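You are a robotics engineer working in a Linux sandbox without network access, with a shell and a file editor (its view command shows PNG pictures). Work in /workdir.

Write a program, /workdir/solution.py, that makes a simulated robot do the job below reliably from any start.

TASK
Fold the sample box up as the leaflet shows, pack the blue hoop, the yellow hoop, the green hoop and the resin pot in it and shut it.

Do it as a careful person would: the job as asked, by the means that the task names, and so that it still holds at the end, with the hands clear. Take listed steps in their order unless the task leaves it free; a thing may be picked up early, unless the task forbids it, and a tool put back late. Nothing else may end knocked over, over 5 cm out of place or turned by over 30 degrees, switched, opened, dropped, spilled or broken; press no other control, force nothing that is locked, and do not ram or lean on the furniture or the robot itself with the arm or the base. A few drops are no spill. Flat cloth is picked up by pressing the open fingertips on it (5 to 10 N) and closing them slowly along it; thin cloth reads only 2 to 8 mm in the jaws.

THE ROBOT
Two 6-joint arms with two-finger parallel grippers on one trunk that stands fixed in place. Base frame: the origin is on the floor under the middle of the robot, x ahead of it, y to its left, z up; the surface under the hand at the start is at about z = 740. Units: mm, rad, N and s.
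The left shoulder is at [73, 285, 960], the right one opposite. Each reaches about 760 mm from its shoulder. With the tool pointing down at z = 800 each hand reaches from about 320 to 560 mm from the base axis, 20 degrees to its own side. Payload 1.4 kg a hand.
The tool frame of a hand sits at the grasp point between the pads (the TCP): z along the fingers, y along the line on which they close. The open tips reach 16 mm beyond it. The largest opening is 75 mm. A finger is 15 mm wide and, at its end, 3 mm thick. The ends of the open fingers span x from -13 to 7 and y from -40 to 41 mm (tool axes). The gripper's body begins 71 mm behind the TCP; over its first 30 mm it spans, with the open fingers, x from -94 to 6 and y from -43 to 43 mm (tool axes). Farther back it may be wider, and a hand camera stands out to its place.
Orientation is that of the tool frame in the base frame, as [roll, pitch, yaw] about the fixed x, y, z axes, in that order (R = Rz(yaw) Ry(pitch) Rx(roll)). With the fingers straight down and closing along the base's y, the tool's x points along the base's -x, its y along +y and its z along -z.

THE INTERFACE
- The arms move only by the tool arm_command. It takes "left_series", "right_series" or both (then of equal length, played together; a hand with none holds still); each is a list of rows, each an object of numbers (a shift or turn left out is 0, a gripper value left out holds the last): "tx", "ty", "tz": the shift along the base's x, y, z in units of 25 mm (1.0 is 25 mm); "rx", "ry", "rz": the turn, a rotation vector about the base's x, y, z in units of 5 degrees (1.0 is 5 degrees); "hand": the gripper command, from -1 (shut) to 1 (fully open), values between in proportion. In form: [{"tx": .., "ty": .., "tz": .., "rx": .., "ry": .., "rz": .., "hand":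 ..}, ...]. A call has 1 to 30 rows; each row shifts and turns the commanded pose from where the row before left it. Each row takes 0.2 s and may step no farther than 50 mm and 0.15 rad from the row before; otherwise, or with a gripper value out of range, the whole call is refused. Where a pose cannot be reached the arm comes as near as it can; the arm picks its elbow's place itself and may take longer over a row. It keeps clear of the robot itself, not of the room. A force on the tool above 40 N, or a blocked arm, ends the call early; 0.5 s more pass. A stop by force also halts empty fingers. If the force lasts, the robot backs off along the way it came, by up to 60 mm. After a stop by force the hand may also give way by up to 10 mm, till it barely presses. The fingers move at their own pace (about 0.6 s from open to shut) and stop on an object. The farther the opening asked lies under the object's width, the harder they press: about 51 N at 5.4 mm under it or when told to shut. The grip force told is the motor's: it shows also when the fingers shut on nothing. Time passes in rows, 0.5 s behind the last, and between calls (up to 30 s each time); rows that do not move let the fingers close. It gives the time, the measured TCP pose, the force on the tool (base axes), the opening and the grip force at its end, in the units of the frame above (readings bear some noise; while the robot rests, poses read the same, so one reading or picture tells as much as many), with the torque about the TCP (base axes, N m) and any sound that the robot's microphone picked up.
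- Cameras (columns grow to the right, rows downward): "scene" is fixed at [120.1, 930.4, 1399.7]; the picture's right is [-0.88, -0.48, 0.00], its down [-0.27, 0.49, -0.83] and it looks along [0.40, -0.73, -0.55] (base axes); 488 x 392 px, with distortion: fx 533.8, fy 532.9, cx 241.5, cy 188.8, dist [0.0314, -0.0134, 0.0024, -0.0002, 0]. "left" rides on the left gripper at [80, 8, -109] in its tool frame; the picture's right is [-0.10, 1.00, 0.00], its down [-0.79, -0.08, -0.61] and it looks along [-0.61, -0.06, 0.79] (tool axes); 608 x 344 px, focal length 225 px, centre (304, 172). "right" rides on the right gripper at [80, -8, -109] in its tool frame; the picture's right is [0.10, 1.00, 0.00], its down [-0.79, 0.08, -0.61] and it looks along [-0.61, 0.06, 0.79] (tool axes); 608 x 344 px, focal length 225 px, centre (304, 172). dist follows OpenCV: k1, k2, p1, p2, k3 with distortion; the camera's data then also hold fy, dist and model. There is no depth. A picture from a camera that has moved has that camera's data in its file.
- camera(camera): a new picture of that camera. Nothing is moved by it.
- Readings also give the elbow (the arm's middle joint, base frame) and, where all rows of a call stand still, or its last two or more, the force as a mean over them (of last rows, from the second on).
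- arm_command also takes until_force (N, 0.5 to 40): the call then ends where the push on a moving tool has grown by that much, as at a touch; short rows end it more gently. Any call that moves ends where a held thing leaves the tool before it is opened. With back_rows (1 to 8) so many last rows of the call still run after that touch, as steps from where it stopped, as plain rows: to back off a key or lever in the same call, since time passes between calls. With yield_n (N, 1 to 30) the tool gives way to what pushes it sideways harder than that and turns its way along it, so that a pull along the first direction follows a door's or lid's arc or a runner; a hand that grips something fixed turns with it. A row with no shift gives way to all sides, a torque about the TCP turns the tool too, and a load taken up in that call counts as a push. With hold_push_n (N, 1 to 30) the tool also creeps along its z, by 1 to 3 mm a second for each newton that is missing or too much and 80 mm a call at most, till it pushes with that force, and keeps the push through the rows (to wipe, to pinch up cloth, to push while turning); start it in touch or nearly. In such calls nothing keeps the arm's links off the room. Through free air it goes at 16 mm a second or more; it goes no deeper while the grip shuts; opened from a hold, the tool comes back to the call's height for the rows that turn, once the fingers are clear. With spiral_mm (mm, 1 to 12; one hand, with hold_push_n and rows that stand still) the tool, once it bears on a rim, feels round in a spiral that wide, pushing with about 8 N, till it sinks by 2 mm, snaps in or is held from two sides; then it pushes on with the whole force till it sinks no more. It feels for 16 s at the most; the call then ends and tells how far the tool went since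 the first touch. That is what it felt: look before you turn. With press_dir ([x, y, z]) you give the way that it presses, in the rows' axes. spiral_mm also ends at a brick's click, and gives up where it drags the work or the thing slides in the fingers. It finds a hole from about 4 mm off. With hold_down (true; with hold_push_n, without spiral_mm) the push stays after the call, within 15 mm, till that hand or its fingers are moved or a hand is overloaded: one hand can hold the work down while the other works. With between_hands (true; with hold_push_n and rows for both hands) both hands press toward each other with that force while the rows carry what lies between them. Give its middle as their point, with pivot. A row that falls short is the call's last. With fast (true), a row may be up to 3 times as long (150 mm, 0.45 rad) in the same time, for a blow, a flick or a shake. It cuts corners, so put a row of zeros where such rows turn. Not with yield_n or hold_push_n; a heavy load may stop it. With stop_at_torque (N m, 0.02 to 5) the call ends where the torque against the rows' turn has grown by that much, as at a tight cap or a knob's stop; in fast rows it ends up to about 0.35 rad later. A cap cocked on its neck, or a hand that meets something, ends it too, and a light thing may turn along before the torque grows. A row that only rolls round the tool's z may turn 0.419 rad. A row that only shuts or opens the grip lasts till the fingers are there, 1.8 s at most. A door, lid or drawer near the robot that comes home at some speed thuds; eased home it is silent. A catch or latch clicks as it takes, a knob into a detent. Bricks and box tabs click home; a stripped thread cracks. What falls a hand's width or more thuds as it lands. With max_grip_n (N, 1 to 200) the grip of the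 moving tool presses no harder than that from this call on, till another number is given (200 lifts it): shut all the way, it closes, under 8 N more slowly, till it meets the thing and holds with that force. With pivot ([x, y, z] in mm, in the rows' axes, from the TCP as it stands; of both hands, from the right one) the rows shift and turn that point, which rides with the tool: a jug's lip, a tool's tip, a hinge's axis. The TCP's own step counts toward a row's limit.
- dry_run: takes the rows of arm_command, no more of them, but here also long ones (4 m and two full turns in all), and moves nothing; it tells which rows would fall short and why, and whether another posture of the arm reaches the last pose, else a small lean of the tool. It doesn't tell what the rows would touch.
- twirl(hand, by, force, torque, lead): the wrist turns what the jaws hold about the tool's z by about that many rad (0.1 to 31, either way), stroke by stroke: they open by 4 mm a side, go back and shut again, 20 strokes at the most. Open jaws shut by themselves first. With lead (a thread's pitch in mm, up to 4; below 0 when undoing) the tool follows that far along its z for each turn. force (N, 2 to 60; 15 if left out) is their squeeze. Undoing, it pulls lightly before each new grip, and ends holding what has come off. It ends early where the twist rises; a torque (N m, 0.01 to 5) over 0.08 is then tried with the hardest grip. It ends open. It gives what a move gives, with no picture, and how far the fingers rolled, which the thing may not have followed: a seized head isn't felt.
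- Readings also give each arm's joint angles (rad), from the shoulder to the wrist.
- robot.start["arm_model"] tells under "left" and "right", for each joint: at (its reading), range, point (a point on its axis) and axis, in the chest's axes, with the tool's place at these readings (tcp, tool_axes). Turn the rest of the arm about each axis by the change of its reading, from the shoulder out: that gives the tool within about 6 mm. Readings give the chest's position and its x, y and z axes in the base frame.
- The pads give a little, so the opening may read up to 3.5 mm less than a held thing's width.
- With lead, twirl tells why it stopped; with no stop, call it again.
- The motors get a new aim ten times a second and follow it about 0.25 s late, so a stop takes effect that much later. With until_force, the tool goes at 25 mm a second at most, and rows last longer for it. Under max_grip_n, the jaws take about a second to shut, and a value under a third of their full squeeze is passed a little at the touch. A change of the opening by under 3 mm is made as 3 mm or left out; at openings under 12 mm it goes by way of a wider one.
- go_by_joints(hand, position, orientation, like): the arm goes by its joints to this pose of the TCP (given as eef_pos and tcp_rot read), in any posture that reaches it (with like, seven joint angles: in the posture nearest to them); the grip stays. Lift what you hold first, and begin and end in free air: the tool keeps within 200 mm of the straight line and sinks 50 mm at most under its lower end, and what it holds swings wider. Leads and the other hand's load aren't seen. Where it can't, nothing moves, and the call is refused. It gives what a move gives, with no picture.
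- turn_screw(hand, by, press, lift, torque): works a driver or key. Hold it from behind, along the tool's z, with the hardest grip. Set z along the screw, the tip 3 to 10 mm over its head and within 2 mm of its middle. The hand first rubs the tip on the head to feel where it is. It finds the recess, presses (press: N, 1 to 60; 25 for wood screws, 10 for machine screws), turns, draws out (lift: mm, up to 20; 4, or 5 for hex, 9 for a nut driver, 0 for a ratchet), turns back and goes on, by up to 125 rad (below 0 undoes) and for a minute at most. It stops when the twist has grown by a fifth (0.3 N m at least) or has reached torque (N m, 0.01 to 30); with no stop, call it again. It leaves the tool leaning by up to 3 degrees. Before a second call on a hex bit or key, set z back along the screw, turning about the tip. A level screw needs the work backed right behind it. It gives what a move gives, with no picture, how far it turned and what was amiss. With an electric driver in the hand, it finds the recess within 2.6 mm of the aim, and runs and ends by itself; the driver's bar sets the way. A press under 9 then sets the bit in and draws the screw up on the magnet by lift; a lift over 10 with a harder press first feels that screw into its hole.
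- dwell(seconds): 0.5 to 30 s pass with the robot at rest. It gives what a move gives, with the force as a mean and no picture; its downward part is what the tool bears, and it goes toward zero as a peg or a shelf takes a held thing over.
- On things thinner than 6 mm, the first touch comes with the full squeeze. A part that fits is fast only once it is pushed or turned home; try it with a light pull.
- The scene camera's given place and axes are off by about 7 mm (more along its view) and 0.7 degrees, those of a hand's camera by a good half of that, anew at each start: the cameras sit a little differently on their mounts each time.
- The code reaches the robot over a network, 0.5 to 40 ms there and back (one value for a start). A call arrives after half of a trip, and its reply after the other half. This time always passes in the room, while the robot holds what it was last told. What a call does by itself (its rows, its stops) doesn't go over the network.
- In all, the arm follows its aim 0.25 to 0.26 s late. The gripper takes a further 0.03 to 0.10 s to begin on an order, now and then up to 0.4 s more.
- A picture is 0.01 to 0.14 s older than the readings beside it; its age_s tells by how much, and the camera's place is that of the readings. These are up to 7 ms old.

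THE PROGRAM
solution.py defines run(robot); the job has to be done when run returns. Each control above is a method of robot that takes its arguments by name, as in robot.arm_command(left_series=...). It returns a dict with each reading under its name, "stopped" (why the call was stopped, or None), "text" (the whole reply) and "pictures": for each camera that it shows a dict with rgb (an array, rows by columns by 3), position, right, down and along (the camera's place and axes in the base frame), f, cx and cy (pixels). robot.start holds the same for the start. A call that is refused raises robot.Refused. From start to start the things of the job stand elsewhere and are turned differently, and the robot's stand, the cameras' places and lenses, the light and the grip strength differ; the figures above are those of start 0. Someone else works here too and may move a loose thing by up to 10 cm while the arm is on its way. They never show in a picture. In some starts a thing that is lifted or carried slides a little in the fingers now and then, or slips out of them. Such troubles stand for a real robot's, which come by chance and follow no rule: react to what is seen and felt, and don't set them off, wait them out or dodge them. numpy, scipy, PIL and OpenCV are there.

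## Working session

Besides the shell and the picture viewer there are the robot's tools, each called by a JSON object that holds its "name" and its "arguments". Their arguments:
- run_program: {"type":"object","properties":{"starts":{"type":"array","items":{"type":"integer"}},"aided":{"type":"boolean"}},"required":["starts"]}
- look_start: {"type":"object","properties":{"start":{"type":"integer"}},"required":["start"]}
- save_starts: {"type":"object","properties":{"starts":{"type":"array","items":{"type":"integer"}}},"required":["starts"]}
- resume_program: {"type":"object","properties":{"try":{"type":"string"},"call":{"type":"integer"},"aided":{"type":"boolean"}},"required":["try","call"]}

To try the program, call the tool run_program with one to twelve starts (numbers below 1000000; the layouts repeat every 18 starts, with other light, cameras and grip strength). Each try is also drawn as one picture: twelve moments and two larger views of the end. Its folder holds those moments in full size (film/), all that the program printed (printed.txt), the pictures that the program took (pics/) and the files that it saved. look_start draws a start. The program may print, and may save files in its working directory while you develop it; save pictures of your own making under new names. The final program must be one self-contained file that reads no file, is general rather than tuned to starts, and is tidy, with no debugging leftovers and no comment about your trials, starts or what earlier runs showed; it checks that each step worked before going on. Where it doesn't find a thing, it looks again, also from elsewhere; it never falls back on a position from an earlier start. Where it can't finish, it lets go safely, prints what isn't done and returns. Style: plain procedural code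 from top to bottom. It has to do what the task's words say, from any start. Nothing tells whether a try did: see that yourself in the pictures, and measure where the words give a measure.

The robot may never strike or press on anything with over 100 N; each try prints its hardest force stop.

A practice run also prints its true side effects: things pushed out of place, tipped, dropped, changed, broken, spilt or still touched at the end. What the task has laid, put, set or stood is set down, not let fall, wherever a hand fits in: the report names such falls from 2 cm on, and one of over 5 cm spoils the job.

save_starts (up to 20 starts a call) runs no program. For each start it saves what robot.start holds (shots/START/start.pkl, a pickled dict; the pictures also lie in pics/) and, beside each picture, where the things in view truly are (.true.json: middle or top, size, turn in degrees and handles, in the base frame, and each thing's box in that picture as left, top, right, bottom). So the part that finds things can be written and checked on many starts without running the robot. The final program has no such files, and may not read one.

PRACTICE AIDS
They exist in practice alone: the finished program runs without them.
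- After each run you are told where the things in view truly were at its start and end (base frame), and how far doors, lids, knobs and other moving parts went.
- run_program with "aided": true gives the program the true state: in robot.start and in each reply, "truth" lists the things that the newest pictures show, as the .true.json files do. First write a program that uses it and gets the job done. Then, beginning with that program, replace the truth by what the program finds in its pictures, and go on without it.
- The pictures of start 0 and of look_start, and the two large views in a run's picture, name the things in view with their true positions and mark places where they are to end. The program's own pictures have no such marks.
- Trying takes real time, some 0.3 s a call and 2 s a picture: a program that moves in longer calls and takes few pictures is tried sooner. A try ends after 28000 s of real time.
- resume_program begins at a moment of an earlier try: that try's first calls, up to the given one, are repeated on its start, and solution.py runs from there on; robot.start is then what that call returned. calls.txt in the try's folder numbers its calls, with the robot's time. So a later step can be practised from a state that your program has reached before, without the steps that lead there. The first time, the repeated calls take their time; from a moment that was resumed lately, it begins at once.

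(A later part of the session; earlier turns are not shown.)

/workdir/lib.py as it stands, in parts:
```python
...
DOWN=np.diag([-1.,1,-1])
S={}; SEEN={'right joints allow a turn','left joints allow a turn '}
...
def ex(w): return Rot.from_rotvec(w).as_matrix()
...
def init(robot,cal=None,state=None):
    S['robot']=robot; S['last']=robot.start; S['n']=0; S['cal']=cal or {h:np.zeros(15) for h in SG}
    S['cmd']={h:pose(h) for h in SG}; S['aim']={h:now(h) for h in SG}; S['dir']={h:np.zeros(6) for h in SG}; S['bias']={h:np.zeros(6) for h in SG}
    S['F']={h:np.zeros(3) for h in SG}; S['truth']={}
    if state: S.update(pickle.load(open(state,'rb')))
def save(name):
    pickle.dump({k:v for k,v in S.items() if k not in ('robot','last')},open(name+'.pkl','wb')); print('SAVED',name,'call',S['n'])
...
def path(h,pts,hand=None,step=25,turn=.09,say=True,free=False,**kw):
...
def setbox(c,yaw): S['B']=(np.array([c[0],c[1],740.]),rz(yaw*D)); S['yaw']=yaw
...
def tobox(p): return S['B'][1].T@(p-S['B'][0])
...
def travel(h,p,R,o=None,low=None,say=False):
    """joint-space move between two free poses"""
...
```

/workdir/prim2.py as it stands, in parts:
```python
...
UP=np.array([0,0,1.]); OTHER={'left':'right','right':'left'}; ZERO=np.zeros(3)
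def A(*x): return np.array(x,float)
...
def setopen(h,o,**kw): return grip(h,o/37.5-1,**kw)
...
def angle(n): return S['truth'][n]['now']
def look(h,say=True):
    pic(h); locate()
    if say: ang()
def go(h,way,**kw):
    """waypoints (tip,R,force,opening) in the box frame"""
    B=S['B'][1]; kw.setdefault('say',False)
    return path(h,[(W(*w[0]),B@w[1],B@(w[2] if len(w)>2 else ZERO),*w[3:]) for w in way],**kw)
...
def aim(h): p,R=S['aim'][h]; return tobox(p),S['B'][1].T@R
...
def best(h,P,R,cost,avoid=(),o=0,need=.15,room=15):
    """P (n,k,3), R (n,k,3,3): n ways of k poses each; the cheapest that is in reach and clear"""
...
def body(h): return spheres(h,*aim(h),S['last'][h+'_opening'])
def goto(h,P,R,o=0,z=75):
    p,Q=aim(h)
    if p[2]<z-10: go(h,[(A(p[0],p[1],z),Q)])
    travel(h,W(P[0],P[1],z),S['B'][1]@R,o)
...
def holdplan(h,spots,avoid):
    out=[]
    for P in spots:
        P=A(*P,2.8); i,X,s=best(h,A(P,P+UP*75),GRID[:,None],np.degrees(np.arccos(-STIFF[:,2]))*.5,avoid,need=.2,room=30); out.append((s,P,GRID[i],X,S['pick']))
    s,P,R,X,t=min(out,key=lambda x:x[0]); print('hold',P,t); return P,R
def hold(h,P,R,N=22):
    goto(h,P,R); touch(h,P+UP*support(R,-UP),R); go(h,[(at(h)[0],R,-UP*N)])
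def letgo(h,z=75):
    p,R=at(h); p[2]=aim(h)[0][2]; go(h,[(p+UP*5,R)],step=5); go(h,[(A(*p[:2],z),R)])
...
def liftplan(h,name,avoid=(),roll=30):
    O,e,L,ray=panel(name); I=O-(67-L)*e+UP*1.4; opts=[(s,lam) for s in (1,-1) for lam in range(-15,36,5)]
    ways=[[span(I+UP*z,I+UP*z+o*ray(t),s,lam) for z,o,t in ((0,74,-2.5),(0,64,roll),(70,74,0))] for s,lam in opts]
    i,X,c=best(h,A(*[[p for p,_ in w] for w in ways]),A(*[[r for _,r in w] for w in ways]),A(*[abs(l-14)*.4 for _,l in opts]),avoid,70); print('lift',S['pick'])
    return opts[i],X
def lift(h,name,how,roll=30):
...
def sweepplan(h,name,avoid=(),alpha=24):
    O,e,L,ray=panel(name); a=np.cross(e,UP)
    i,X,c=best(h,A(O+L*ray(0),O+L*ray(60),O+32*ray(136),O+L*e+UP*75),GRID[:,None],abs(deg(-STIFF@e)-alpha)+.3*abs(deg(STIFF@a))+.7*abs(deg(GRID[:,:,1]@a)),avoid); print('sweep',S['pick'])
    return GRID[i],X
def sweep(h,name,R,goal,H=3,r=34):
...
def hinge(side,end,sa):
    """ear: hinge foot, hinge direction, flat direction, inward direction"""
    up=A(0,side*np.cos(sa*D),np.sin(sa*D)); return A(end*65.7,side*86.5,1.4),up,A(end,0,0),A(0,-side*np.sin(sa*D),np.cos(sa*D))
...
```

```bash
cd /workdir && cat prim2.py && cat solution.py
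```

```text
from lib import *
from t9 import ikv
UP=np.array([0,0,1.]); OTHER={'left':'right','right':'left'}; ZERO=np.zeros(3)
def A(*x): return np.array(x,float)
def unit(v): v=np.array(v,float); return v/np.linalg.norm(v)
def setopen(h,o,**kw): return grip(h,o/37.5-1,**kw)
def locate():
    b=S['truth']['sample box']; setbox(b['centre'],b['yaw']+90)
def angle(n): return S['truth'][n]['now']
def look(h,say=True):
    pic(h); locate()
    if say: ang()
def go(h,way,**kw):
    """waypoints (tip,R,force,opening) in the box frame"""
    B=S['B'][1]; kw.setdefault('say',False)
    return path(h,[(W(*w[0]),B@w[1],B@(w[2] if len(w)>2 else ZERO),*w[3:]) for w in way],**kw)
def at(h): p,R=now(h); return tobox(p),S['B'][1].T@R
def aim(h): p,R=S['aim'][h]; return tobox(p),S['B'][1].T@R
def grid():
    out=[]
    for t in range(0,61,5):
        for az in np.linspace(0,360,max(1,int(np.sin(t*D)*72)),endpoint=False):
            L=ex(np.array([np.sin(az*D),-np.cos(az*D),0])*t*D)
            out+=[L@rz(r*D)@DOWN for r in range(0,360,10)]
    return np.array(out)
GRID=grid()
CORN=np.array([[-4.5,-2,0],[-4.5,2,0],[4,-2,0],[4,2,0]])
def support(R,n): return (CORN@R.T@n).max()
def shape(o):
    P=[]
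    for s in (8,18,30,44,58,72,87):
        t=1+.1*s
        P+=[(x,g*(o/2+t),16-s,t) for g in (1,-1) for x in np.linspace(6.5-t,-2-.95*s+t,2+s//22)]
    P+=[(x,y,-88,18) for x in (-78,-44,-10) for y in (-36,0,36)]+[(-44,0,z,36) for z in (-120,-166)]+[(80,0,-109,22),(50,0,-115,12),(22,0,-118,12)]
    P=np.array(P,float); P[:,:3]-=TIP; return P
def spheres(h,p,R,o=0):
    """base-frame spheres of the arm with its tip at the box-frame pose"""
    p,R=W(*p),S['B'][1]@R; P=shape(o); s,e,w,c=fk(h,want(h,p,R),True)[2]
    arm=[np.r_[a+(b-a)*k+S['cal'][h][6:9],38] for a,b,n in ((c,w,2),(w,e,6),(e,s,5)) for k in np.arange(1,n+1)/n]
    return np.vstack([np.c_[p+P[:,:3]@R.T,P[:,3]],arm])
from scipy.spatial.distance import cdist
def gap(X,Y):
    big=X[X[:,3]>9]
    g=min((big[:,2]-big[:,3]).min()-740,(np.hypot(np.maximum(0,X[:,0]-156),np.maximum(0,X[:,2]-850))-X[:,3]).min())
    return min(g,(cdist(X[:,:3],Y[:,:3])-X[:,3:]-Y[:,3]).min(initial=99))
def best(h,P,R,cost,avoid=(),o=0,need=.15,room=15):
    """P (n,k,3), R (n,k,3,3): n ways of k poses each; the cheapest that is in reach and clear"""
    c=S['cal'][h]; O,B=S['B']; n=len(cost); k=max(P.shape[-2],R.shape[-3]); P=np.broadcast_to(P,(n,k,3)); R=np.broadcast_to(R,(n,k,3,3))
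    ix=np.argsort(cost)[:8000]; Rs=B@R[ix]
    q=ikv(h,O+P[ix]@B.T-c[6:9]-Rs@TIP,Rs)[0]-c[:6]*D
    m=np.minimum(np.minimum(q-LO,HI-q).min(-1),(q[...,2]-BEND)/2-.1).min(1)
    sc=cost[ix]+300*np.maximum(0,need-m)+1000*(m<0); top=(1e9,); avoid=np.vstack([np.zeros((0,4)),*avoid])
    for j in np.argsort(sc)[:300]:
        if sc[j]>top[0]: break
        X=np.vstack([spheres(h,p,r,o) for p,r in zip(P[ix[j]],R[ix[j]])]); g=gap(X,avoid)
        if sc[j]+2*max(0,room-g)<top[0]: top=(sc[j]+2*max(0,room-g),j,g,X)
    s,j,g,X=top; Rb=R[ix[j],0]
    S['pick']=f'{h[0]} cost {s:.0f} m {m[j]:.2f} gap {g:.0f} z {deg(Rb[:2,2]).round()} cam {np.degrees(np.arctan2(Rb[1,0],Rb[0,0])):.0f}'
    return ix[j],X,s
def deg(x): return np.degrees(np.arcsin(np.clip(x,-1,1)))
STIFF=GRID@unit([46,0,182])
def body(h): return spheres(h,*aim(h),S['last'][h+'_opening'])
def goto(h,P,R,o=0,z=75):
    p,Q=aim(h)
    if p[2]<z-10: go(h,[(A(p[0],p[1],z),Q)])
    travel(h,W(P[0],P[1],z),S['B'][1]@R,o)
def touch(h,P,R):
    """lower the tip on to P; gives how much higher than expected it met something"""
    go(h,[(P+UP*8,R)],free=True,step=15); go(h,[(P-UP*6,R)],until_force=3,step=3)
    return at(h)[0][2]-P[2]
def holdplan(h,spots,avoid):
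    out=[]
    for P in spots:
        P=A(*P,2.8); i,X,s=best(h,A(P,P+UP*75),GRID[:,None],np.degrees(np.arccos(-STIFF[:,2]))*.5,avoid,need=.2,room=30); out.append((s,P,GRID[i],X,S['pick']))
    s,P,R,X,t=min(out,key=lambda x:x[0]); print('hold',P,t); return P,R
def hold(h,P,R,N=22):
    goto(h,P,R); touch(h,P+UP*support(R,-UP),R); go(h,[(at(h)[0],R,-UP*N)])
def letgo(h,z=75):
    p,R=at(h); p[2]=aim(h)[0][2]; go(h,[(p+UP*5,R)],step=5); go(h,[(A(*p[:2],z),R)])
PAN={'left side':((0,86.5),(0,1),48.5),'right side':((0,-86.5),(0,-1),48.5),'inner wall':((-120.4,0),(-1,0),51),'left lid wing':((195,81.7),(0,1),40.3),'right lid wing':((195,-81.7),(0,-1),40.3),'lid flap':((245.4,0),(1,0),38.8)}
def panel(name):
    O,e,L=PAN[name]; O=np.r_[O,1.4]; e=np.r_[e,0.]
    return O,e,L,lambda t:e*np.cos(t*D)+UP*np.sin(t*D)
def span(I,T,s,lam):
    c=unit(T-I); z=unit(-UP+c*c[2]); R=np.array([np.cross(s*c,z),s*c,z]).T@ry(-lam*D)
    return (I+T)/2+R@[-4*np.sign(lam),0,0],R
def tell(h,how,t):
    p,R=at(h); p=p+R@[4*np.sign(how[1]),0,0]; o=S['last'][h+'_opening']; d=R[:,1]*how[0]*o/2
    print(t,p-d,p+d,o,S['B'][1].T@S['last'][h+'_wrist_force'])
def liftplan(h,name,avoid=(),roll=30):
    O,e,L,ray=panel(name); I=O-(67-L)*e+UP*1.4; opts=[(s,lam) for s in (1,-1) for lam in range(-15,36,5)]
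    ways=[[span(I+UP*z,I+UP*z+o*ray(t),s,lam) for z,o,t in ((0,74,-2.5),(0,64,roll),(70,74,0))] for s,lam in opts]
    i,X,c=best(h,A(*[[p for p,_ in w] for w in ways]),A(*[[r for _,r in w] for w in ways]),A(*[abs(l-14)*.4 for _,l in opts]),avoid,70); print('lift',S['pick'])
    return opts[i],X
def lift(h,name,how,roll=30):
    O,e,L,ray=panel(name); X=68-L; I=O-X*e+UP*1.4; F=-UP*18
    goto(h,*span(I,I+74*ray(-2.8),*how),74); look(h,False)
    I[2]+=touch(h,*span(I,I+74*ray(-2.8),*how))
    go(h,[(*span(I,I+74*ray(-2.8),*how),F)])
    go(h,[(*span(I,I+68*ray(-2.8),*how),F)],hand=45/37.5-1,max_grip_n=12); o=setopen(h,45,max_grip_n=12)[h+'_opening']
    def chord(t): return o-68+X*np.cos(t*D)+np.sqrt(L*L-(X*np.sin(t*D))**2)
    r=go(h,[(*span(I,I+chord(t)*ray(t),*how),F) for t in np.r_[-2.2,-1.6,-1,0,2,4,np.arange(roll,5,-3.5)[::-1]]],step=4)
    print('lifted',o,r[h+'_opening'],f'roll {deg(at(h)[1][2,1]):.1f}',r['stopped'],end=' '); ang()
    go(h,[(*span(I,I+oo*ray(t),*how),F,oo) for t,oo in ((roll-2,74),(8,74))],step=5)
    go(h,[(*span(I+UP*6,I+UP*6+74*ray(8),*how),ZERO),span(I+UP*70,I+UP*70+74*ray(0),*how)],step=12)
def sweepplan(h,name,avoid=(),alpha=24):
    O,e,L,ray=panel(name); a=np.cross(e,UP)
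    i,X,c=best(h,A(O+L*ray(0),O+L*ray(60),O+32*ray(136),O+L*e+UP*75),GRID[:,None],abs(deg(-STIFF@e)-alpha)+.3*abs(deg(STIFF@a))+.7*abs(deg(GRID[:,:,1]@a)),avoid); print('sweep',S['pick'])
    return GRID[i],X
def sweep(h,name,R,goal,H=3,r=34):
    O,e,L,ray=panel(name); low=support(R,-UP); z=R[:,2]
    goto(h,O+(L+12)*e,R); look(h,False); a0=angle(name)
    def edge(t,x=0):
        d=min(12,(L*np.sin(a0*D)-low-2.5)/-z[2])-(t>a0)
        return O+L*ray(t)+d*z+e*(support(R,-e)+.2*d+1+x)
    go(h,[(edge(a0,10)-z*15,R)],free=True); go(h,[(edge(a0,10),R)],free=True)
    def face(t):
        m=ray(t+90); return O+r*ray(t)-m*(1.4+support(R,m)),R,m*(2+t/50)
    go(h,[(edge(a0),R,-e*H)]+[(edge(t),R,-e*H) for t in np.arange(76,a0+4,-8)[::-1]],step=3,say=True)
    go(h,[face(t) for t in np.arange(goal,89,-11)[::-1]],step=4,say=True)
    go(h,[(face(t)[0]+UP*3,R) for t in (110,85)]+[(O+35*e+UP*40,R),(O+35*e+UP*75,R)],step=8)
def hinge(side,end,sa):
    """ear: hinge foot, hinge direction, flat direction, inward direction"""
    up=A(0,side*np.cos(sa*D),np.sin(sa*D)); return A(end*65.7,side*86.5,1.4),up,A(end,0,0),A(0,-side*np.sin(sa*D),np.cos(sa*D))
def earname(side,end): return f"{'left' if side>0 else 'right'} {'back' if end>0 else 'front'} ear"
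def earplan(h,side,end,avoid=()):
    P=A([end*110,side*115,11],[end*66,side*42,11],[end*22,side*85,11],[end*110,side*115,75]); mid=GRID@unit([.3,0,1])
    i,X,c=best(h,P,GRID[:,None],abs(deg(mid[:,0]))*.4+abs(deg(-side*mid[:,1])-20)+abs(deg(GRID[:,0,1]))*.5,avoid); print('ear',S['pick'])
    return GRID[i],X
def ear(h,side,end,R,goal=168,r=43):
    goto(h,(end*109,side*118),R); look(h,False); sa=angle('left side' if side>0 else 'right side')
    def point(b):
        d=A(end*np.cos(b*D),-side*np.sin(b*D),0); m=A(-end*np.sin(b*D),-side*np.cos(b*D),0)
        return A(end*65.7,side*(89+3*(b>120)),11)+r*d-m*(1.4+support(R,m)),R,m*(1+b/65)
    P=A(end*109,side*(86.5+47*np.cos(sa*D)+6),11)
    go(h,[(P-R[:,2]*50,R),(P,R)],free=True,step=15)
    go(h,[point(b) for b in range(0,46,15)],step=5,say=True)
    go(h,[point(b) for b in range(60,91,15)],step=5,say=True)
    go(h,[point(b) for b in np.arange(goal,100,-13)[::-1]],step=5,say=True)
    go(h,[point(b)[:2] for b in (150,125,100,80,70)]+[(point(70)[0]+UP*64,R)],step=9)
def slide(h,to):
    """drag the box to the base-frame place"""
    d=np.r_[tobox(np.r_[to,740])[:2],0]; P=A(0,0,2.8)
    i,X,c=best(h,A(P,P+d,P+UP*75),GRID[:,None],np.degrees(np.arccos(-STIFF[:,2]))*.5,[body(OTHER[h])],need=.2); R=GRID[i]; print('slide',S['pick'])
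    hold(h,P,R,10); p=aim(h)[0]; F=-UP*10+unit(d)*3.3
    go(h,[(p,R,F),(p+d,R,F),(p+d,R,-UP*10)],step=8,say=True); letgo(h); look(h)
import sys; sys.path.insert(0,'/workdir')
from prim2 import *
def run(robot):
    init(robot,state='/workdir/runs/026_start0/right.pkl')
    goto('right',(0,-190),aim('right')[1],z=120)
    slide('left',(418,70)); save('slid')
    for h,g in (('right',-1),('left',1)):
        o=OTHER[h]
        plans=[earplan(h,g,end) for end in (-1,1)]
        goto(h,(0,g*150),plans[0][0],z=80)
        hold(o,*holdplan(o,[(u,-g*50) for u in (-20,20)],[X for _,X in plans]))
        for end,(R,_) in zip((-1,1),plans):
            ear(h,g,end,R); look(h)
        letgo(o); save(h)
```

View /workdir/start0/pics/000_scene.png

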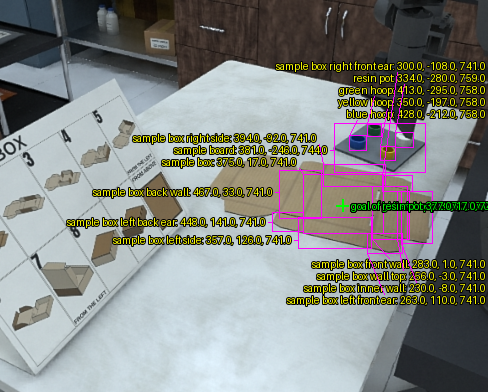

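```bash
cd /workdir && ls runs/031_start0 runs/031_start0/film runs/031_start0/pics; cat runs/031_start0/printed.txt; cat half.txt; ls v; python -c "import mujoco; print(mujoco.__version__)"
```

```text
runs/031_start0:
calls.txt
film
film.png
left.pkl
pics
printed.txt
right.pkl
slid.pkl
solution.py

runs/031_start0/film:
00_100s.png
01_109s.png
02_115s.png
03_130s.png
04_138s.png
05_149s.png
06_159s.png
07_170s.png
08_180s.png
09_204s.png
10_218s.png
11_225s.png

runs/031_start0/pics:
086_left.json
086_left.png
096_right.json
096_right.png
103_right.json
103_right.png
106_right.json
106_right.png
113_right.json
113_right.png
123_left.json
123_left.png
131_left.json
131_left.png
133_left.json
133_left.png
140_left.json
140_left.png
slide l cost 0 m 0.52 gap 77 z [ -7. -13.] cam 60
63 l aim [53.8 43.2  4.6] err [-10.9  -9.5  -2.5] F [-2.8 -1.9 12.9] o 0.0 39.5  | lbe=-1 lfe=-1 ls=68 rbe=-1 rfe=-1 rs=67 403 51 741 -82 0
| lbe=-1 lfe=-1 ls=68 rbe=-1 rfe=-1 rs=67 403 51 742 -82 0
SAVED slid call 66
ear r cost 3 m 0.70 gap 29 z [16. 18.] cam 177
ear r cost 3 m 0.25 gap 77 z [16. 18.] cam 177
hold [-20.   50.    2.8] l cost 1 m 0.69 gap 31 z [15.  0.] cam -170
76 r aim [-100.   -62.5   11. ] err [-5.9 -9.6 -0.7] F [-5.3 -8.4  9.6] o 0.0 39.3  | lbe=-1 lfe=-1 ls=68 rbe=-1 rfe=29 rs=94 403 51 741 -82 0
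77 r aim [-71.5 -46.   11. ] err [-26.9 -25.7  -5.7] F [-12.9 -11.4  15.4] o 0.0 39.1  | lbe=-1 lfe=-1 ls=68 rbe=-1 rfe=29 rs=94 wt=1 409 59 741 -81 0
78 r aim [-24.5 -78.8  11. ] err [ -0.7 -10.4  -3. ] F [ 0.1 -1.2  1.3] o 0.0 39.4  | lbe=-1 lfe=-1 ls=68 rbe=-1 rfe=13 rs=79 420 70 741 -74 0
| lbe=-1 lfe=-1 ls=68 rbe=-1 rfe=13 rs=68 414 72 741 -78 0
84 r aim [100.1 -62.6  11. ] err [ 3.1 -4.8 -2.4] F [-0.6 -4.2 -0.7] o 0.0 39.2  | lbe=-1 lfe=-1 ls=68 rbe=28 rs=94 414 72 741 -78 0
85 r aim [ 71. -46.  11.] err [ 28.9 -19.3   1. ] F [12.5 -6.8 -0.6] o 0.0 38.9  | bw=-1 lbe=-1 lfe=-1 ls=68 l=1 rbe=28 rs=97 412 72 742 -78 0
86 r aim [ 24.4 -79.3  11. ] err [  0.3 -12.1  -4.8] F [ 3.1 -0.  -0.4] o 0.0 38.4  | lbe=-1 lfe=-1 ls=68 rbe=13 rfe=13 rs=86 401 70 741 -82 0
| lbe=-1 lfe=-1 ls=68 rbe=13 rs=68 409 82 741 -72 0
SAVED right call 90
ear l cost 11 m 0.67 gap 23 z [ -5. -19.] cam 179
ear l cost 3 m 0.67 gap 77 z [ 16. -18.] cam -177
hold [-20.  -50.    2.8] r cost 3 m 0.38 gap 30 z [14.  5.] cam 179
99 l aim [-100.3   62.8   11. ] err [-5.4 18.9 -1.8] F [-0.6 12.1  8.6] o 0.0 39.0  | fw=-1 iw=1 lbe=-1 lfe=15 ls=101 rbe=13 rfe=13 rs=68 409 82 742 -72 0
100 l aim [-71.6  46.   11. ] err [-19.3  31.1  -3. ] F [-6.8 10.   2.5] o 0.0 39.2  | fw=-1 iw=1 lbe=-1 lfe=14 ls=100 rbe=13 rfe=13 rs=68 417 77 742 -73 0
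101 l aim [-24.5  79.   11. ] err [-0.6  8.8 -1.6] F [ 0.3 -0.2  0.1] o 0.0 39.3  | iw=1 lbe=-1 lfe=4 ls=79 rbe=13 rfe=13 rs=68 428 72 741 -77 0
| iw=1 lbe=-1 lfe=3 ls=68 rbe=13 rfe=13 rs=68 420 64 741 -71 0
107 l aim [100.1  62.6  11. ] err [-1.1  1.3 -0.3] F [0.1 2.1 0.6] o 0.0 39.7  | iw=1 lbe=47 lfe=3 ls=92 rbe=13 rfe=13 rs=68 420 64 741 -71 0
108 l aim [71. 46. 11.] err [11.2  6.   0.2] F [4.9 3.8 1.5] o 0.0 39.3  | iw=1 lbe=86 lfe=3 ls=92 rbe=13 rfe=13 rs=68 420 64 741 -71 0
109 l aim [24.4 79.3 11. ] err [-3.8  6.2 -4. ] F [ 1.5 -1.7 -0.9] o 0.0 39.2  | iw=1 lbe=172 lfe=3 ls=54 rbe=13 rfe=13 rs=68 418 64 741 -69 0
| iw=1 lbe=91 lfe=3 ls=59 rbe=13 rfe=13 rs=68 418 64 741 -69 0
SAVED left call 113
-1.713000000000000114e+02 0.000000000000000000e+00
-1.713000000000000114e+02 2.900000000000000000e+01
-1.743000000000000114e+02 3.100000000000000000e+01
-1.743000000000000114e+02 6.400000000000000000e+01
-1.713000000000000114e+02 6.600000000000000000e+01
-1.713000000000000114e+02 8.070000000000000284e+01
-1.240000000000000000e+02 8.350000000000000000e+01
-1.210000000000000000e+02 8.350000000000000000e+01
-1.210000000000000000e+02 9.000000000000000000e+01
-1.260000000000000000e+02 9.000000000000000000e+01
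-1.260000000000000000e+02 1.225000000000000000e+02
-1.045000000000000000e+02 1.330000000000000000e+02
-6.700000000000000000e+01 1.330000000000000000e+02
-6.700000000000000000e+01 1.350000000000000000e+02
6.700000000000000000e+01 1.350000000000000000e+02
6.700000000000000000e+01 1.330000000000000000e+02
1.010000000000000000e+02 1.330000000000000000e+02
1.207000000000000028e+02 1.225000000000000000e+02
1.207000000000000028e+02 9.000000000000000000e+01
1.240000000000000000e+02 8.300000000000000000e+01
1.255000000000000000e+02 9.200000000000000000e+01
1.300000000000000000e+02 9.850000000000000000e+01
1.450000000000000000e+02 1.105000000000000000e+02
1.660000000000000000e+02 1.220000000000000000e+02
2.225000000000000000e+02 1.220000000000000000e+02
2.375000000000000000e+02 8.300000000000000000e+01
2.454000000000000057e+02 8.300000000000000000e+01
2.454000000000000057e+02 7.700000000000000000e+01
2.841999999999999886e+02 6.500000000000000000e+01
2.841999999999999886e+02 0.000000000000000000e+00
a.png
b.png
c.png
mosaic.png
3.10.0
```

View /workdir/runs/031_start0/film.png

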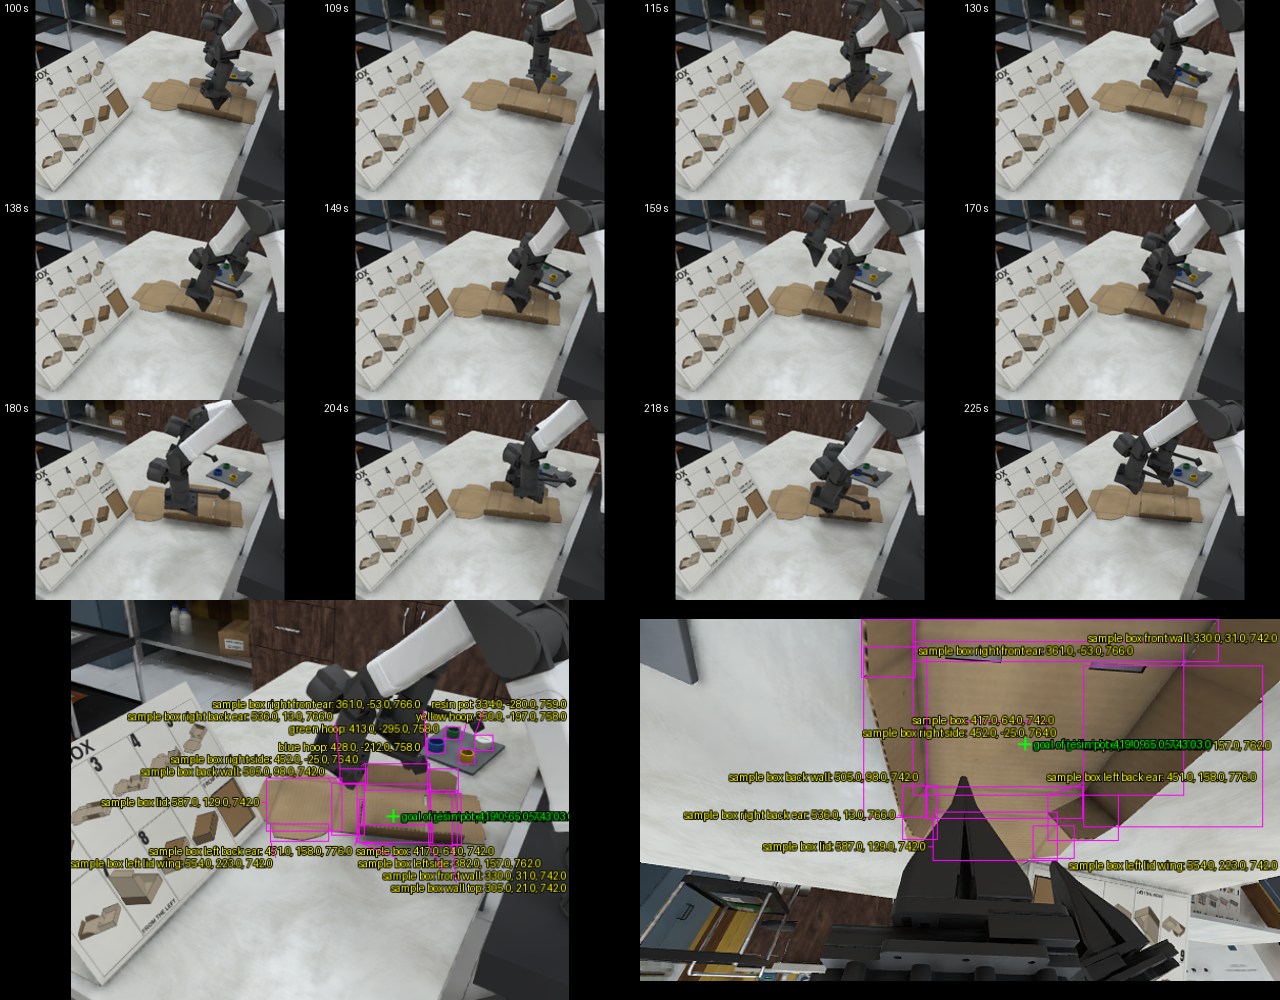

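View /workdir/runs/031_start0/pics/140_left.png

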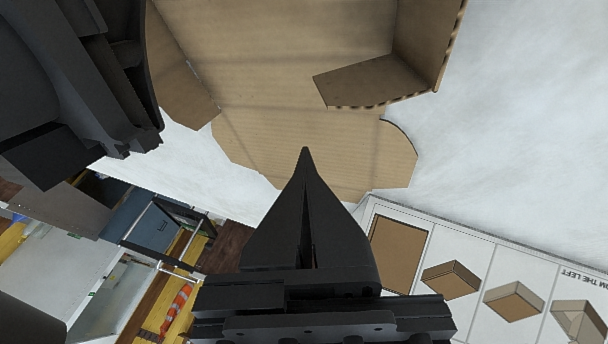

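```bash
cd /workdir
python - <<'E'
import re
s=open('prim2.py').read()
a=s.index('def earplan'); b=s.index('def slide')
new='''def blade(s):
    """corners of the finger on +y, at its tip and s farther up, from the middle of its tip"""
    return A(*[(x,y,-t) for t in (0,s) for x in (-4.5-.95*t,4) for y in (-1,1+.2*t)])
def earway(side,end,s,lam,sa=70,r=40,hh=30):
    O,up,f,n=hinge(side,end,sa); R=np.array([np.cross(s*n,-up),s*n,-up]).T; R=ex(np.cross(-up,[1,0,0])*lam*D)@R
    pts=(blade(15/np.cos(lam*D))*[1,s,1])@R.T; mid=pts.mean(0); mid-=up*(mid@up)
    def point(b,o,back=0):
        d=f*np.cos(b*D)+n*np.sin(b*D); m=n*np.cos(b*D)-f*np.sin(b*D)
        return O+hh*up+r*d-mid-m*(1.4+back+((pts-mid)@m).max())-n*(o/2+1),R,(back==0)*(m*(.8+b/45)*(b<=120)-f*(b>120)*3.5*np.sin(b*D)),o
    return point
def earplan(h,side,end,avoid=()):
    opts=[(s,lam) for s in (1,-1) for lam in range(-10,36,5)]
    ways=[[earway(side,end,*o)(b,56) for b in (0,0,90,160)] for o in opts]; P=A(*[[w[0] for w in x] for x in ways]); R=A(*[[w[1] for w in x] for x in ways]); P[:,0,2]=75
    i,X,c=best(h,P,R,A(*[abs(lam-(24 if end<0 else 10))*.5 for s,lam in opts]),avoid,56); print('ear',opts[i],S['pick'])
    return opts[i],X
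def ear(h,side,end,how):
    point=earway(side,end,*how); P,R=point(0,56,9)[:2]
    goto(h,P-R[:,2]*40,R,56); look(h,False)
    go(h,[(P-R[:,2]*35,R),(P,R)],free=True,step=15)
    go(h,[point(b,56) for b in range(0,46,15)],step=5,say=True)
    go(h,[point(b,56) for b in range(60,106,15)],step=5,say=True)
    go(h,[point(b,o) for b,o in ((120,45),(135,36),(150,27),(165,17),(172,12))],step=4,say=True)
    go(h,[(*point(b,o)[:2],ZERO,o) for b,o in ((150,30),(120,50),(90,56),(75,56))]+[(point(75,56)[0]-R[:,2]*45,R)],step=9)
'''
open('prim2.py','w').write(s[:a]+new+s[b:])
E
cat > solution.py <<'E'
import sys; sys.path.insert(0,'/workdir')
from prim2 import *
def run(robot):
    init(robot,state='/workdir/runs/031_start0/slid.pkl')
    for h,g in (('right',-1),('left',1)):
        o=OTHER[h]
        plans=[earplan(h,g,end) for end in (-1,1)]
        goto(h,(0,g*150),earway(g,-1,*plans[0][0])(0,56)[1],z=90)
        hold(o,*holdplan(o,[(u,-g*50) for u in (-20,20)],[X for _,X in plans]))
        for end,(R,_) in zip((-1,1),plans):
            ear(h,g,end,R); look(h)
        letgo(o); save(h)
E
cat > offline.py <<'E'
from prim2 import *
def load(f):
    S.update(pickle.load(open(f,'rb'))); S['last']={h+'_opening':0 for h in SG}
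E
python -c "
from offline import *
load('runs/031_start0/slid.pkl')
for h,g in (('right',-1),('left',1)):
    for e in (-1,1):
        how,_=earplan(h,g,e); p=earway(g,e,*how)
        print([p(b,o)[0].round() for b,o in ((0,56),(90,56),(172,12))])
"
```

```text
ear (1, 25) r cost 0 m 0.58 gap 20 z [25. 18.] cam 171
[array([-106., -129.,   18.]), array([-78., -87.,  33.]), array([-27., -94.,  30.])]
ear (1, 15) r cost 2 m 0.27 gap 76 z [15. 19.] cam 175
[array([ 104., -129.,   18.]), array([ 75., -87.,  33.]), array([ 25., -95.,  30.])]
ear (-1, 0) l cost 12 m 0.68 gap 24 z [  0. -20.] cam 180
[array([-110.,  129.,   18.]), array([-86.,  87.,  33.]), array([-31.,  94.,  31.])]
ear (-1, 10) l cost 0 m 0.52 gap 77 z [ 10. -20.] cam -177
[array([103., 129.,  18.]), array([74., 87., 33.]), array([24., 95., 30.])]
```

{"name": "resume_program", "arguments": {"try": "031_start0", "call": 66, "aided": true}}

```text
start 0: the program ran to its end; ended at 218 s after 47 calls; force stops 0; side effects: none; picture: runs/032_start0/film.png
truly, at the start (base frame, mm): sample box middle [375.0, 17.0, 741.0], turned -80.0 degrees; blue hoop middle [428.0, -212.0, 758.0], turned 169.0 degrees; sample box inside top [377.0, 17.0, 743.0], turned -80.0 degrees; yellow hoop middle [350.0, -197.0, 758.0], turned 169.0 degrees; green hoop middle [413.0, -295.0, 758.0], turned 169.0 degrees; resin pot middle [334.0, -280.0, 759.0], turned 169.0 degrees; sample box front wall middle [283.0, 1.0, 741.0], turned to -0.0 degrees (shut 90.0, open 0.0); sample box wall top middle [256.0, -3.0, 741.0], turned to -0.0 degrees (shut 90.0, open 0.0); sample box inner wall middle [230.0, -8.0, 741.0], turned to -0.0 degrees (shut 90.0, open 0.0); sample box left front ear middle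 [263.0, 110.0, 741.0], turned to -0.0 degrees (shut 90.0, open 0.0); sample box right front ear middle [300.0, -108.0, 741.0], turned to -0.0 degrees (shut 90.0, open 0.0); sample board middle [381.0, -246.0, 744.0], turned 169.0 degrees; sample box left side middle [357.0, 126.0, 741.0], turned to 0.0 degrees (shut 90.0, open 0.0); sample box right side middle [394.0, -92.0, 741.0], turned to 0.0 degrees (shut 90.0, open 0.0); sample box back wall middle [467.0, 33.0, 741.0], turned to -0.0 degrees (shut 90.0, open 0.0); sample box left back ear middle [448.0, 141.0, 741.0], turned to 0.0 degrees (shut 90.0, open 0.0)
truly, at the end (base frame, mm): sample box middle [408.0, 40.0, 742.0], turned -83.0 degrees; blue hoop middle [428.0, -212.0, 758.0], turned 169.0 degrees; sample box inside top [410.0, 40.0, 743.0], turned -83.0 degrees; yellow hoop middle [350.0, -197.0, 758.0], turned 169.0 degrees; green hoop middle [413.0, -295.0, 758.0], turned 169.0 degrees; resin pot middle [334.0, -280.0, 759.0], turned 169.0 degrees; sample box left back ear middle [464.0, 121.0, 775.0], turned to 89.7 degrees (shut 90.0, open 0.0); sample box right front ear middle [351.0, -39.0, 776.0], turned to 88.6 degrees (shut 90.0, open 0.0); sample box right side middle [420.0, -57.0, 763.0], turned to 62.6 degrees (shut 90.0, open 0.0); sample box left side middle [396.0, 137.0, 763.0], turned to 62.9 degrees (shut 90.0, open 0.0); sample box right back ear middle [484.0, -25.0, 775.0], turned to 87.2 degrees (shut 90.0, open 0.0); sample box front wall middle [316.0, 28.0, 742.0], turned to 0.0 degrees (shut 90.0, open 0.0); sample box left lid wing middle [578.0, 162.0, 742.0], turned to 0.0 degrees (shut 90.0, open 0.0); sample box back wall middle [501.0, 52.0, 741.0], turned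 to -0.0 degrees (shut 90.0, open 0.0); sample box wall top middle [288.0, 25.0, 742.0], turned to -0.3 degrees (shut 90.0, open 0.0); sample box inner wall middle [262.0, 21.0, 742.0], turned to 1.4 degrees (shut 90.0, open 0.0)
truly, parts that move: sample box front wall turns from 90 (shut) to 0 (open) degrees: -0 at the start, -0 to -0 on the way, 0 at the end; sample box wall top turns from 90 (shut) to 0 (open) degrees: -0 at the start, -0.3 to -0 on the way, -0.3 at the end; sample box inner wall turns from 90 (shut) to 0 (open) degrees: -0 at the start, -0 to 1.4 on the way, 1.4 at the end; sample box left front ear turns from 90 (shut) to 0 (open) degrees: -0 at the start, -1.2 to 27.5 on the way, 11.9 at the end; sample box right front ear turns from 90 (shut) to 0 (open) degrees: -0 at the start, -0.8 to 168.8 on the way, 88.6 at the end; sample box left side turns from 90 (shut) to 0 (open) degrees: 0 at the start, 0 to 95.1 on the way, 62.9 at the end; sample box right side turns from 90 (shut) to 0 (open) degrees: 0 at the start, 0 to 85.4 on the way, 62.6 at the end; sample box back wall turns from 90 (shut) to 0 (open) degrees: -0 at the start, -0 to -0 on the way, -0 at the end
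ear (1, 25) r cost 0 m 0.58 gap 20 z [25. 18.] cam 171
ear (1, 15) r cost 2 m 0.27 gap 76 z [15. 19.] cam 175
hold [-20.   50.    2.8] l cost 0 m 0.68 gap 63 z [14. -5.] cam 160
75 r aim [-102.5 -106.    26.2] err [ 0.2 -0.9  0.9] F [-2.3 -1.7 -0.3] o 56.2 0.1  | lbe=-1 lfe=-1 ls=68 rbe=-1 rfe=24 rs=85 403 51 741 -82 0
76 r aim [-67.8 -85.4  33.7] err [8.4 1.  4.8] F [-1.   0.8  0.7] o 56.4 0.4  | lbe=-1 lfe=-1 ls=68 rbe=-1 rfe=111 rs=64 403 51 741 -82 0
77 r aim [-27.  -94.5  30.4] err [-2.   0.7 -0.1] F [-2.8 -1.9  0.2] o 12.4 0.3  | lbe=-1 lfe=-1 ls=68 rbe=-1 rfe=169 rs=69 403 51 741 -82 0
| lbe=-1 lfe=-1 ls=68 rbe=-1 rfe=89 rs=62 403 51 741 -82 0
83 r aim [  99.7 -105.2   26.5] err [-0.8  0.3 -2.6] F [ 4.4  0.3 -0.7] o 56.4 0.0  | lbe=-1 lfe=-1 ls=68 rbe=25 rfe=89 rs=84 403 51 741 -82 0
84 r aim [ 64.4 -85.7  33.6] err [-8.1 -3.1 -5.8] F [ 3.4  1.6 -0.5] o 56.6 0.0  | lbe=-1 lfe=-1 ls=68 rbe=123 rfe=89 rs=81 403 51 741 -82 0
85 r aim [ 24.9 -94.6  30.4] err [-0.5  0.5 -2.4] F [ 1.8  0.5 -0.1] o 12.4 0.6  | lbe=-1 lfe=-1 ls=68 rbe=170 rfe=89 rs=68 403 51 741 -82 0
| lbe=-1 lfe=-1 ls=68 rbe=87 rfe=89 rs=63 403 51 741 -82 0
SAVED right call 89
ear (-1, 0) l cost 12 m 0.68 gap 24 z [  0. -20.] cam 180
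ear (-1, 10) l cost 0 m 0.52 gap 77 z [ 10. -20.] cam -177
hold [-20.  -50.    2.8] r cost 0 m 0.48 gap 44 z [11. 10.] cam -140
99 l aim [-107.9  107.6   25.6] err [1.8 1.5 0.1] F [-1.   3.  -1.3] o 55.6 0.1  | lbe=-1 lfe=17 ls=90 rbe=87 rfe=89 rs=63 402 51 741 -82 0
100 l aim [-74.9  84.4  34.1] err [-22.3  19.9  -3.1] F [-8.7  4.7 -0.4] o 55.2 0.0  | lbe=-1 lfe=28 ls=94 rbe=87 rfe=89 rs=63 404 51 741 -83 0
101 l aim [-30.6  94.   30.6] err [-10.9   1.9   0.9] F [-3.   2.   1.6] o 12.0 0.1  | lbe=-1 lfe=12 ls=95 rbe=87 rfe=89 rs=63 417 47 741 -88 0
| iw=1 lbe=-1 lfe=12 ls=68 rbe=87 rfe=89 rs=63 409 40 741 -83 0
107 l aim [ 98.7 104.9  26.6] err [-1.8 -0.5 -1.4] F [ 3.7  0.4 -1.5] o 56.4 0.0  | iw=1 lbe=33 lfe=12 ls=82 rbe=87 rfe=89 rs=63 409 40 741 -83 0
108 l aim [63.1 85.8 33.6] err [-7.7  2.8 -3.6] F [ 2.1 -0.4 -0.8] o 56.6 0.1  | iw=1 lbe=118 lfe=12 ls=80 rbe=87 rfe=89 rs=63 409 40 741 -83 0
109 l aim [24.2 94.7 30.3] err [ 3.8  0.8 -1.3] F [ 1.1 -0.4 -1.9] o 12.0 0.2  | iw=1 lbe=169 lfe=12 ls=68 rbe=87 rfe=89 rs=63 409 40 741 -83 0
| iw=1 lbe=90 lfe=12 ls=63 rbe=87 rfe=89 rs=63 409 40 741 -83 0
SAVED left call 113
```

```bash
cd /workdir
python - <<'E'
s=open('prim2.py').read()
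s=s.replace('''@R.T; mid=pts.mean(0); mid-=up*(mid@up)
''','''@R.T; pts-=np.outer(pts@up,up)
''').replace('''        return O+hh*up+r*d-mid-m*(1.4+back+((pts-mid)@m).max())''','''        w=np.exp(pts@(m-.5*d*(b<45))/2); mid=w@pts/w.sum()
        return O+hh*up+r*d-mid-m*(1.4+back+((pts-mid)@m).max())''')
s=s.replace("def sweep(h,name,R,goal,H=3,r=34):","def sweep(h,name,R,goal,a0,H=3):").replace("look(h,False); a0=angle(name)","look(h,False); r=L-13")
s+='''
def moved(to,k):
    """the box-frame turn and shift that take the box k of the way to the base-frame pose"""
    return rz(k*(to[2]-S['yaw'])*D),k*tobox(A(to[0],to[1],740))
def carry(to,sa):
    out=[]
    for h in SG:
        opts=[]
        for side in (1,-1):
            O,up,f,n=hinge(side,1,sa); P=O*[0,1,1]+28*up
            for lean in ((0,) if sa>85 else (8,16,90-sa)):
                _,up,f,n=hinge(side,1,90-lean)
                opts+=[(P+UP*0,ex(n*lam*D)@np.array([np.cross(s*n,-up),s*n,-up]).T,abs(lam)*.2+(90-sa-lean)*.5) for s in (1,-1) for lam in range(-30,31,10)]
        M=[moved(to,k) for k in (0,0,.5,1,1)]; up=A(60,0,0,0,60)
        P=A(*[[Q@p+t+UP*z for (Q,t),z in zip(M,up)] for p,R,c in opts]); R=A(*[[Q@R for Q,t in M] for p,R,c in opts])
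        i,X,c=best(h,P,R,A(*[o[2] for o in opts]),(),30); out.append((c,h,opts[i],X,S['pick']))
    c,h,(P,R,_),X,t=min(out,key=lambda x:x[0]); print('carry',P,t)
    park(OTHER[h])
    goto(h,P-R[:,2]*45,R,36); look(h,False)
    go(h,[(P-R[:,2]*35,R),(P,R)],free=True,step=15); r=setopen(h,0,max_grip_n=15); print('pinch',r[h+'_opening'])
    go(h,[(Q@P+t,Q@R) for Q,t in (moved(to,k) for k in np.linspace(.1,1,10))],step=15,free=True)
    p,Q=aim(h); setopen(h,30,max_grip_n=200); go(h,[(p-Q[:,2]*50,Q)]); look(h)
def park(h):
    p,R=S['aim'][h]
    if p[2]<860: path(h,[(A(p[0],p[1],860),R)],say=False)
    travel(h,A(300,-330*SG[h],930),DOWN)
'''
open('prim2.py','w').write(s)
E
cat > solution.py <<'E'
import sys; sys.path.insert(0,'/workdir')
from prim2 import *
def run(robot):
    init(robot,state='/workdir/runs/032_start0/right.pkl')
    for h,g in (('left',1),):
        o=OTHER[h]
        plans=[earplan(h,g,end) for end in (-1,1)]
        goto(h,(0,g*150),earway(g,-1,*plans[0][0])(0,56)[1],z=90)
        hold(o,*holdplan(o,[(u,-g*40) for u in (-20,20)],[X for _,X in plans]))
        for end,(R,_) in zip((-1,1),plans):
            ear(h,g,end,R)
        letgo(o); look(h); save('ears')
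    carry((370,70,75),63); save('turned')
    park('left'); park('right')
    how,X=liftplan('left','inner wall',[body('right')],45); lift('left','inner wall',how,45); look('left'); save('lifted')
E
python -c "
from offline import *
load('runs/031_start0/slid.pkl')
for h,g in (('left',1),):
    for e in (-1,1):
        how,_=earplan(h,g,e); p=earway(g,e,*how)
        print([p(b,o)[0].round() for b,o in ((0,56),(15,56),(30,56),(45,56),(60,56),(90,56),(172,12))])
for yaw in (45,60,75,90):
  setbox((370,70),yaw)
  for h in SG: liftplan(h,'inner wall',[],45)
  sweepplan('right','inner wall')
"
```

```text
ear (-1, -5) l cost 14 m 0.71 gap 23 z [ -5. -20.] cam 178
[array([-126.,  129.,   18.]), array([-125.,  119.,   21.]), array([-121.,  110.,   25.]), array([-115.,  102.,   28.]), array([-107.,   95.,   30.]), array([-87.,  88.,  33.]), array([-37.,  95.,  30.])]
ear (-1, 10) l cost 0 m 0.49 gap 77 z [ 10. -20.] cam -177
[array([112., 129.,  18.]), array([111., 119.,  21.]), array([108., 110.,  25.]), array([102., 102.,  28.]), array([94., 95., 30.]), array([74., 88., 33.]), array([28., 95., 30.])]
lift l cost 0 m 0.64 gap 16 z [  2. -15.] cam 89
lift r cost 1223 m -0.59 gap 30 z [ 2. 15.] cam -89
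sweep r cost 11 m 0.25 gap 18 z [18. 40.] cam -70
lift l cost 0 m 0.54 gap 30 z [  2. -15.] cam 89
lift r cost 1173 m -0.39 gap 18 z [  2. -15.] cam -91
sweep r cost 4 m 0.18 gap 23 z [25. 15.] cam -87
lift l cost 0 m 0.42 gap 45 z [  2. -15.] cam 89
lift r cost 1066 m -0.04 gap 27 z [  2. -35.] cam 88
sweep r cost 4 m 0.78 gap 49 z [24. -5.] cam 89
lift l cost 0 m 0.30 gap 45 z [  2. -15.] cam 89
lift r cost 6 m 0.28 gap 41 z [  2. -30.] cam 89
sweep r cost 4 m 0.68 gap 64 z [24. -5.] cam 89
```

```bash
cd /workdir && sed -i 's/sa=70,r=40,hh=30/sa=70,r=38,hh=30/' prim2.py
```

```text
(no output)
```

{"name": "resume_program", "arguments": {"try": "032_start0", "call": 89, "aided": true}}

```text
start 0: the program ran to its end; ended at 261 s after 47 calls; force stops 0; side effects: none; picture: runs/033_start0/film.png
truly, at the start (base frame, mm): sample box middle [375.0, 17.0, 741.0], turned -80.0 degrees; blue hoop middle [428.0, -212.0, 758.0], turned 169.0 degrees; sample box inside top [377.0, 17.0, 743.0], turned -80.0 degrees; yellow hoop middle [350.0, -197.0, 758.0], turned 169.0 degrees; green hoop middle [413.0, -295.0, 758.0], turned 169.0 degrees; resin pot middle [334.0, -280.0, 759.0], turned 169.0 degrees; sample box front wall middle [283.0, 1.0, 741.0], turned to -0.0 degrees (shut 90.0, open 0.0); sample box wall top middle [256.0, -3.0, 741.0], turned to -0.0 degrees (shut 90.0, open 0.0); sample box inner wall middle [230.0, -8.0, 741.0], turned to -0.0 degrees (shut 90.0, open 0.0); sample box left front ear middle [263.0, 110.0, 741.0], turned to -0.0 degrees (shut 90.0, open 0.0); sample box right front ear middle [300.0, -108.0, 741.0], turned to -0.0 degrees (shut 90.0, open 0.0); sample board middle [381.0, -246.0, 744.0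], turned 169.0 degrees; sample box left side middle [357.0, 126.0, 741.0], turned to 0.0 degrees (shut 90.0, open 0.0); sample box right side middle [394.0, -92.0, 741.0], turned to 0.0 degrees (shut 90.0, open 0.0); sample box back wall middle [467.0, 33.0, 741.0], turned to -0.0 degrees (shut 90.0, open 0.0); sample box left back ear middle [448.0, 141.0, 741.0], turned to 0.0 degrees (shut 90.0, open 0.0)
truly, at the end (base frame, mm): sample box middle [378.0, 71.0, 742.0], turned -17.0 degrees; blue hoop middle [428.0, -212.0, 758.0], turned 169.0 degrees; sample box inside top [379.0, 73.0, 743.0], turned -17.0 degrees; yellow hoop middle [350.0, -197.0, 758.0], turned 169.0 degrees; green hoop middle [413.0, -295.0, 758.0], turned 169.0 degrees; resin pot middle [334.0, -280.0, 759.0], turned 169.0 degrees; sample box inner wall middle [336.0, -69.0, 749.0], turned to 10.1 degrees (shut 90.0, open 0.0); sample box wall top middle [343.0, -44.0, 742.0], turned to 7.1 degrees (shut 90.0, open 0.0); sample box front wall middle [351.0, -18.0, 742.0], turned to -0.0 degrees (shut 90.0, open 0.0); sample box right front ear middle [425.0, -16.0, 775.0], turned to 82.6 degrees (shut 90.0, open 0.0); sample box left front ear middle [290.0, 29.0, 776.0], turned to 89.5 degrees (shut 90.0, open 0.0); sample box right side middle [471.0, 43.0, 763.0], turned to 65.1 degrees (shut 90.0, open 0.0); sample box left side middle [285.0, 100.0, 763.0], turned to 62.8 degrees (shut 90.0, open 0.0); sample board middle [381.0, -246.0, 744.0], turned 169.0 degrees; sample box right back ear middle [467.0, 115.0, 775.0], turned to 86.9 degrees (shut 90.0, open 0.0); sample box left back ear middle [327.0, 156.0, 775.0], turned to 87.9 degrees (shut 90.0, open 0.0)
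truly, parts that move: sample box front wall turns from 90 (shut) to 0 (open) degrees: -0 at the start, -0.1 to 0.2 on the way, -0 at the end; sample box wall top turns from 90 (shut) to 0 (open) degrees: -0 at the start, -0 to 7.1 on the way, 7.1 at the end; sample box inner wall turns from 90 (shut) to 0 (open) degrees: -0 at the start, -0 to 10.1 on the way, 10.1 at the end; sample box left front ear turns from 90 (shut) to 0 (open) degrees: -0 at the start, -1.2 to 167.7 on the way, 89.5 at the end; sample box right front ear turns from 90 (shut) to 0 (open) degrees: -0 at the start, -0.8 to 168.8 on the way, 82.6 at the end; sample box left side turns from 90 (shut) to 0 (open) degrees: 0 at the start, 0 to 85.2 on the way, 62.8 at the end; sample box right side turns from 90 (shut) to 0 (open) degrees: 0 at the start, 0 to 85.4 on the way, 65.1 at the end; sample box back wall turns from 90 (shut) to 0 (open) degrees: -0 at the start, -0.4 to -0 on the way, -0.3 at the end
ear (-1, 0) l cost 14 m 0.63 gap 14 z [  0. -20.] cam 180
ear (-1, 10) l cost 0 m 0.50 gap 77 z [ 10. -20.] cam -177
hold [-20.  -40.    2.8] r cost 0 m 0.43 gap 54 z [14. -5.] cam 160
99 l aim [-112.7  103.1   27.3] err [ 0.6 -0.5  0.2] F [-2.3  1.8  0.5] o 55.6 0.1  | lbe=-1 lfe=32 ls=85 rbe=87 rfe=89 rs=63 402 51 741 -82 0
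100 l aim [-76.4  89.7  32.1] err [ 7.7 -0.4 -0.6] F [-1.   0.3  0.3] o 55.6 0.0  | lbe=-1 lfe=115 ls=85 rbe=87 rfe=89 rs=63 402 51 741 -82 0
101 l aim [-38.3  95.   30.2] err [-3.9  0.3 -0.8] F [-2.3 -0.4  0.7] o 12.4 0.1  | lbe=-1 lfe=168 ls=69 rbe=87 rfe=89 rs=63 402 51 741 -82 0
106 l aim [100.5 103.2  27.3] err [ 1.4 -1.5 -1.9] F [ 2.6 -0.5 -2.3] o 57.2 0.2  | lbe=37 lfe=90 ls=78 rbe=87 rfe=89 rs=63 402 51 741 -82 0
107 l aim [64.1 89.4 32.3] err [-8.9  2.6 -3.7] F [ 2.5  0.  -0.8] o 57.2 0.0  | lbe=120 lfe=90 ls=75 rbe=87 rfe=89 rs=63 402 51 741 -82 0
108 l aim [30.1 95.5 30. ] err [ 2.6  1.1 -1.2] F [ 0.9 -0.2  0.4] o 12.2 0.4  | lbe=167 lfe=90 ls=68 rbe=87 rfe=89 rs=63 402 51 741 -82 0
| lbe=88 lfe=90 ls=62 rbe=87 rfe=89 rs=63 402 51 742 -82 0
SAVED ears call 112
carry [ 0.  99.2 26.3] l cost 2 m 0.20 gap 33 z [-10. -27.] cam 175
pinch 2.8
| lbe=88 lfe=90 ls=63 rbe=87 rfe=89 374 66 742 -16 0
SAVED turned call 122
lift l cost 0 m 0.41 gap 45 z [  2. -15.] cam 89
lifted 66.6 49.2 roll -44.7 None | iw=10 lbe=88 lfe=90 ls=63 rbe=87 rfe=83 rs=64 wt=7 377 68 742 -16 0
| iw=10 lbe=88 lfe=90 ls=63 rbe=87 rfe=83 rs=65 wt=7 378 71 742 -17 0
SAVED lifted call 136
```

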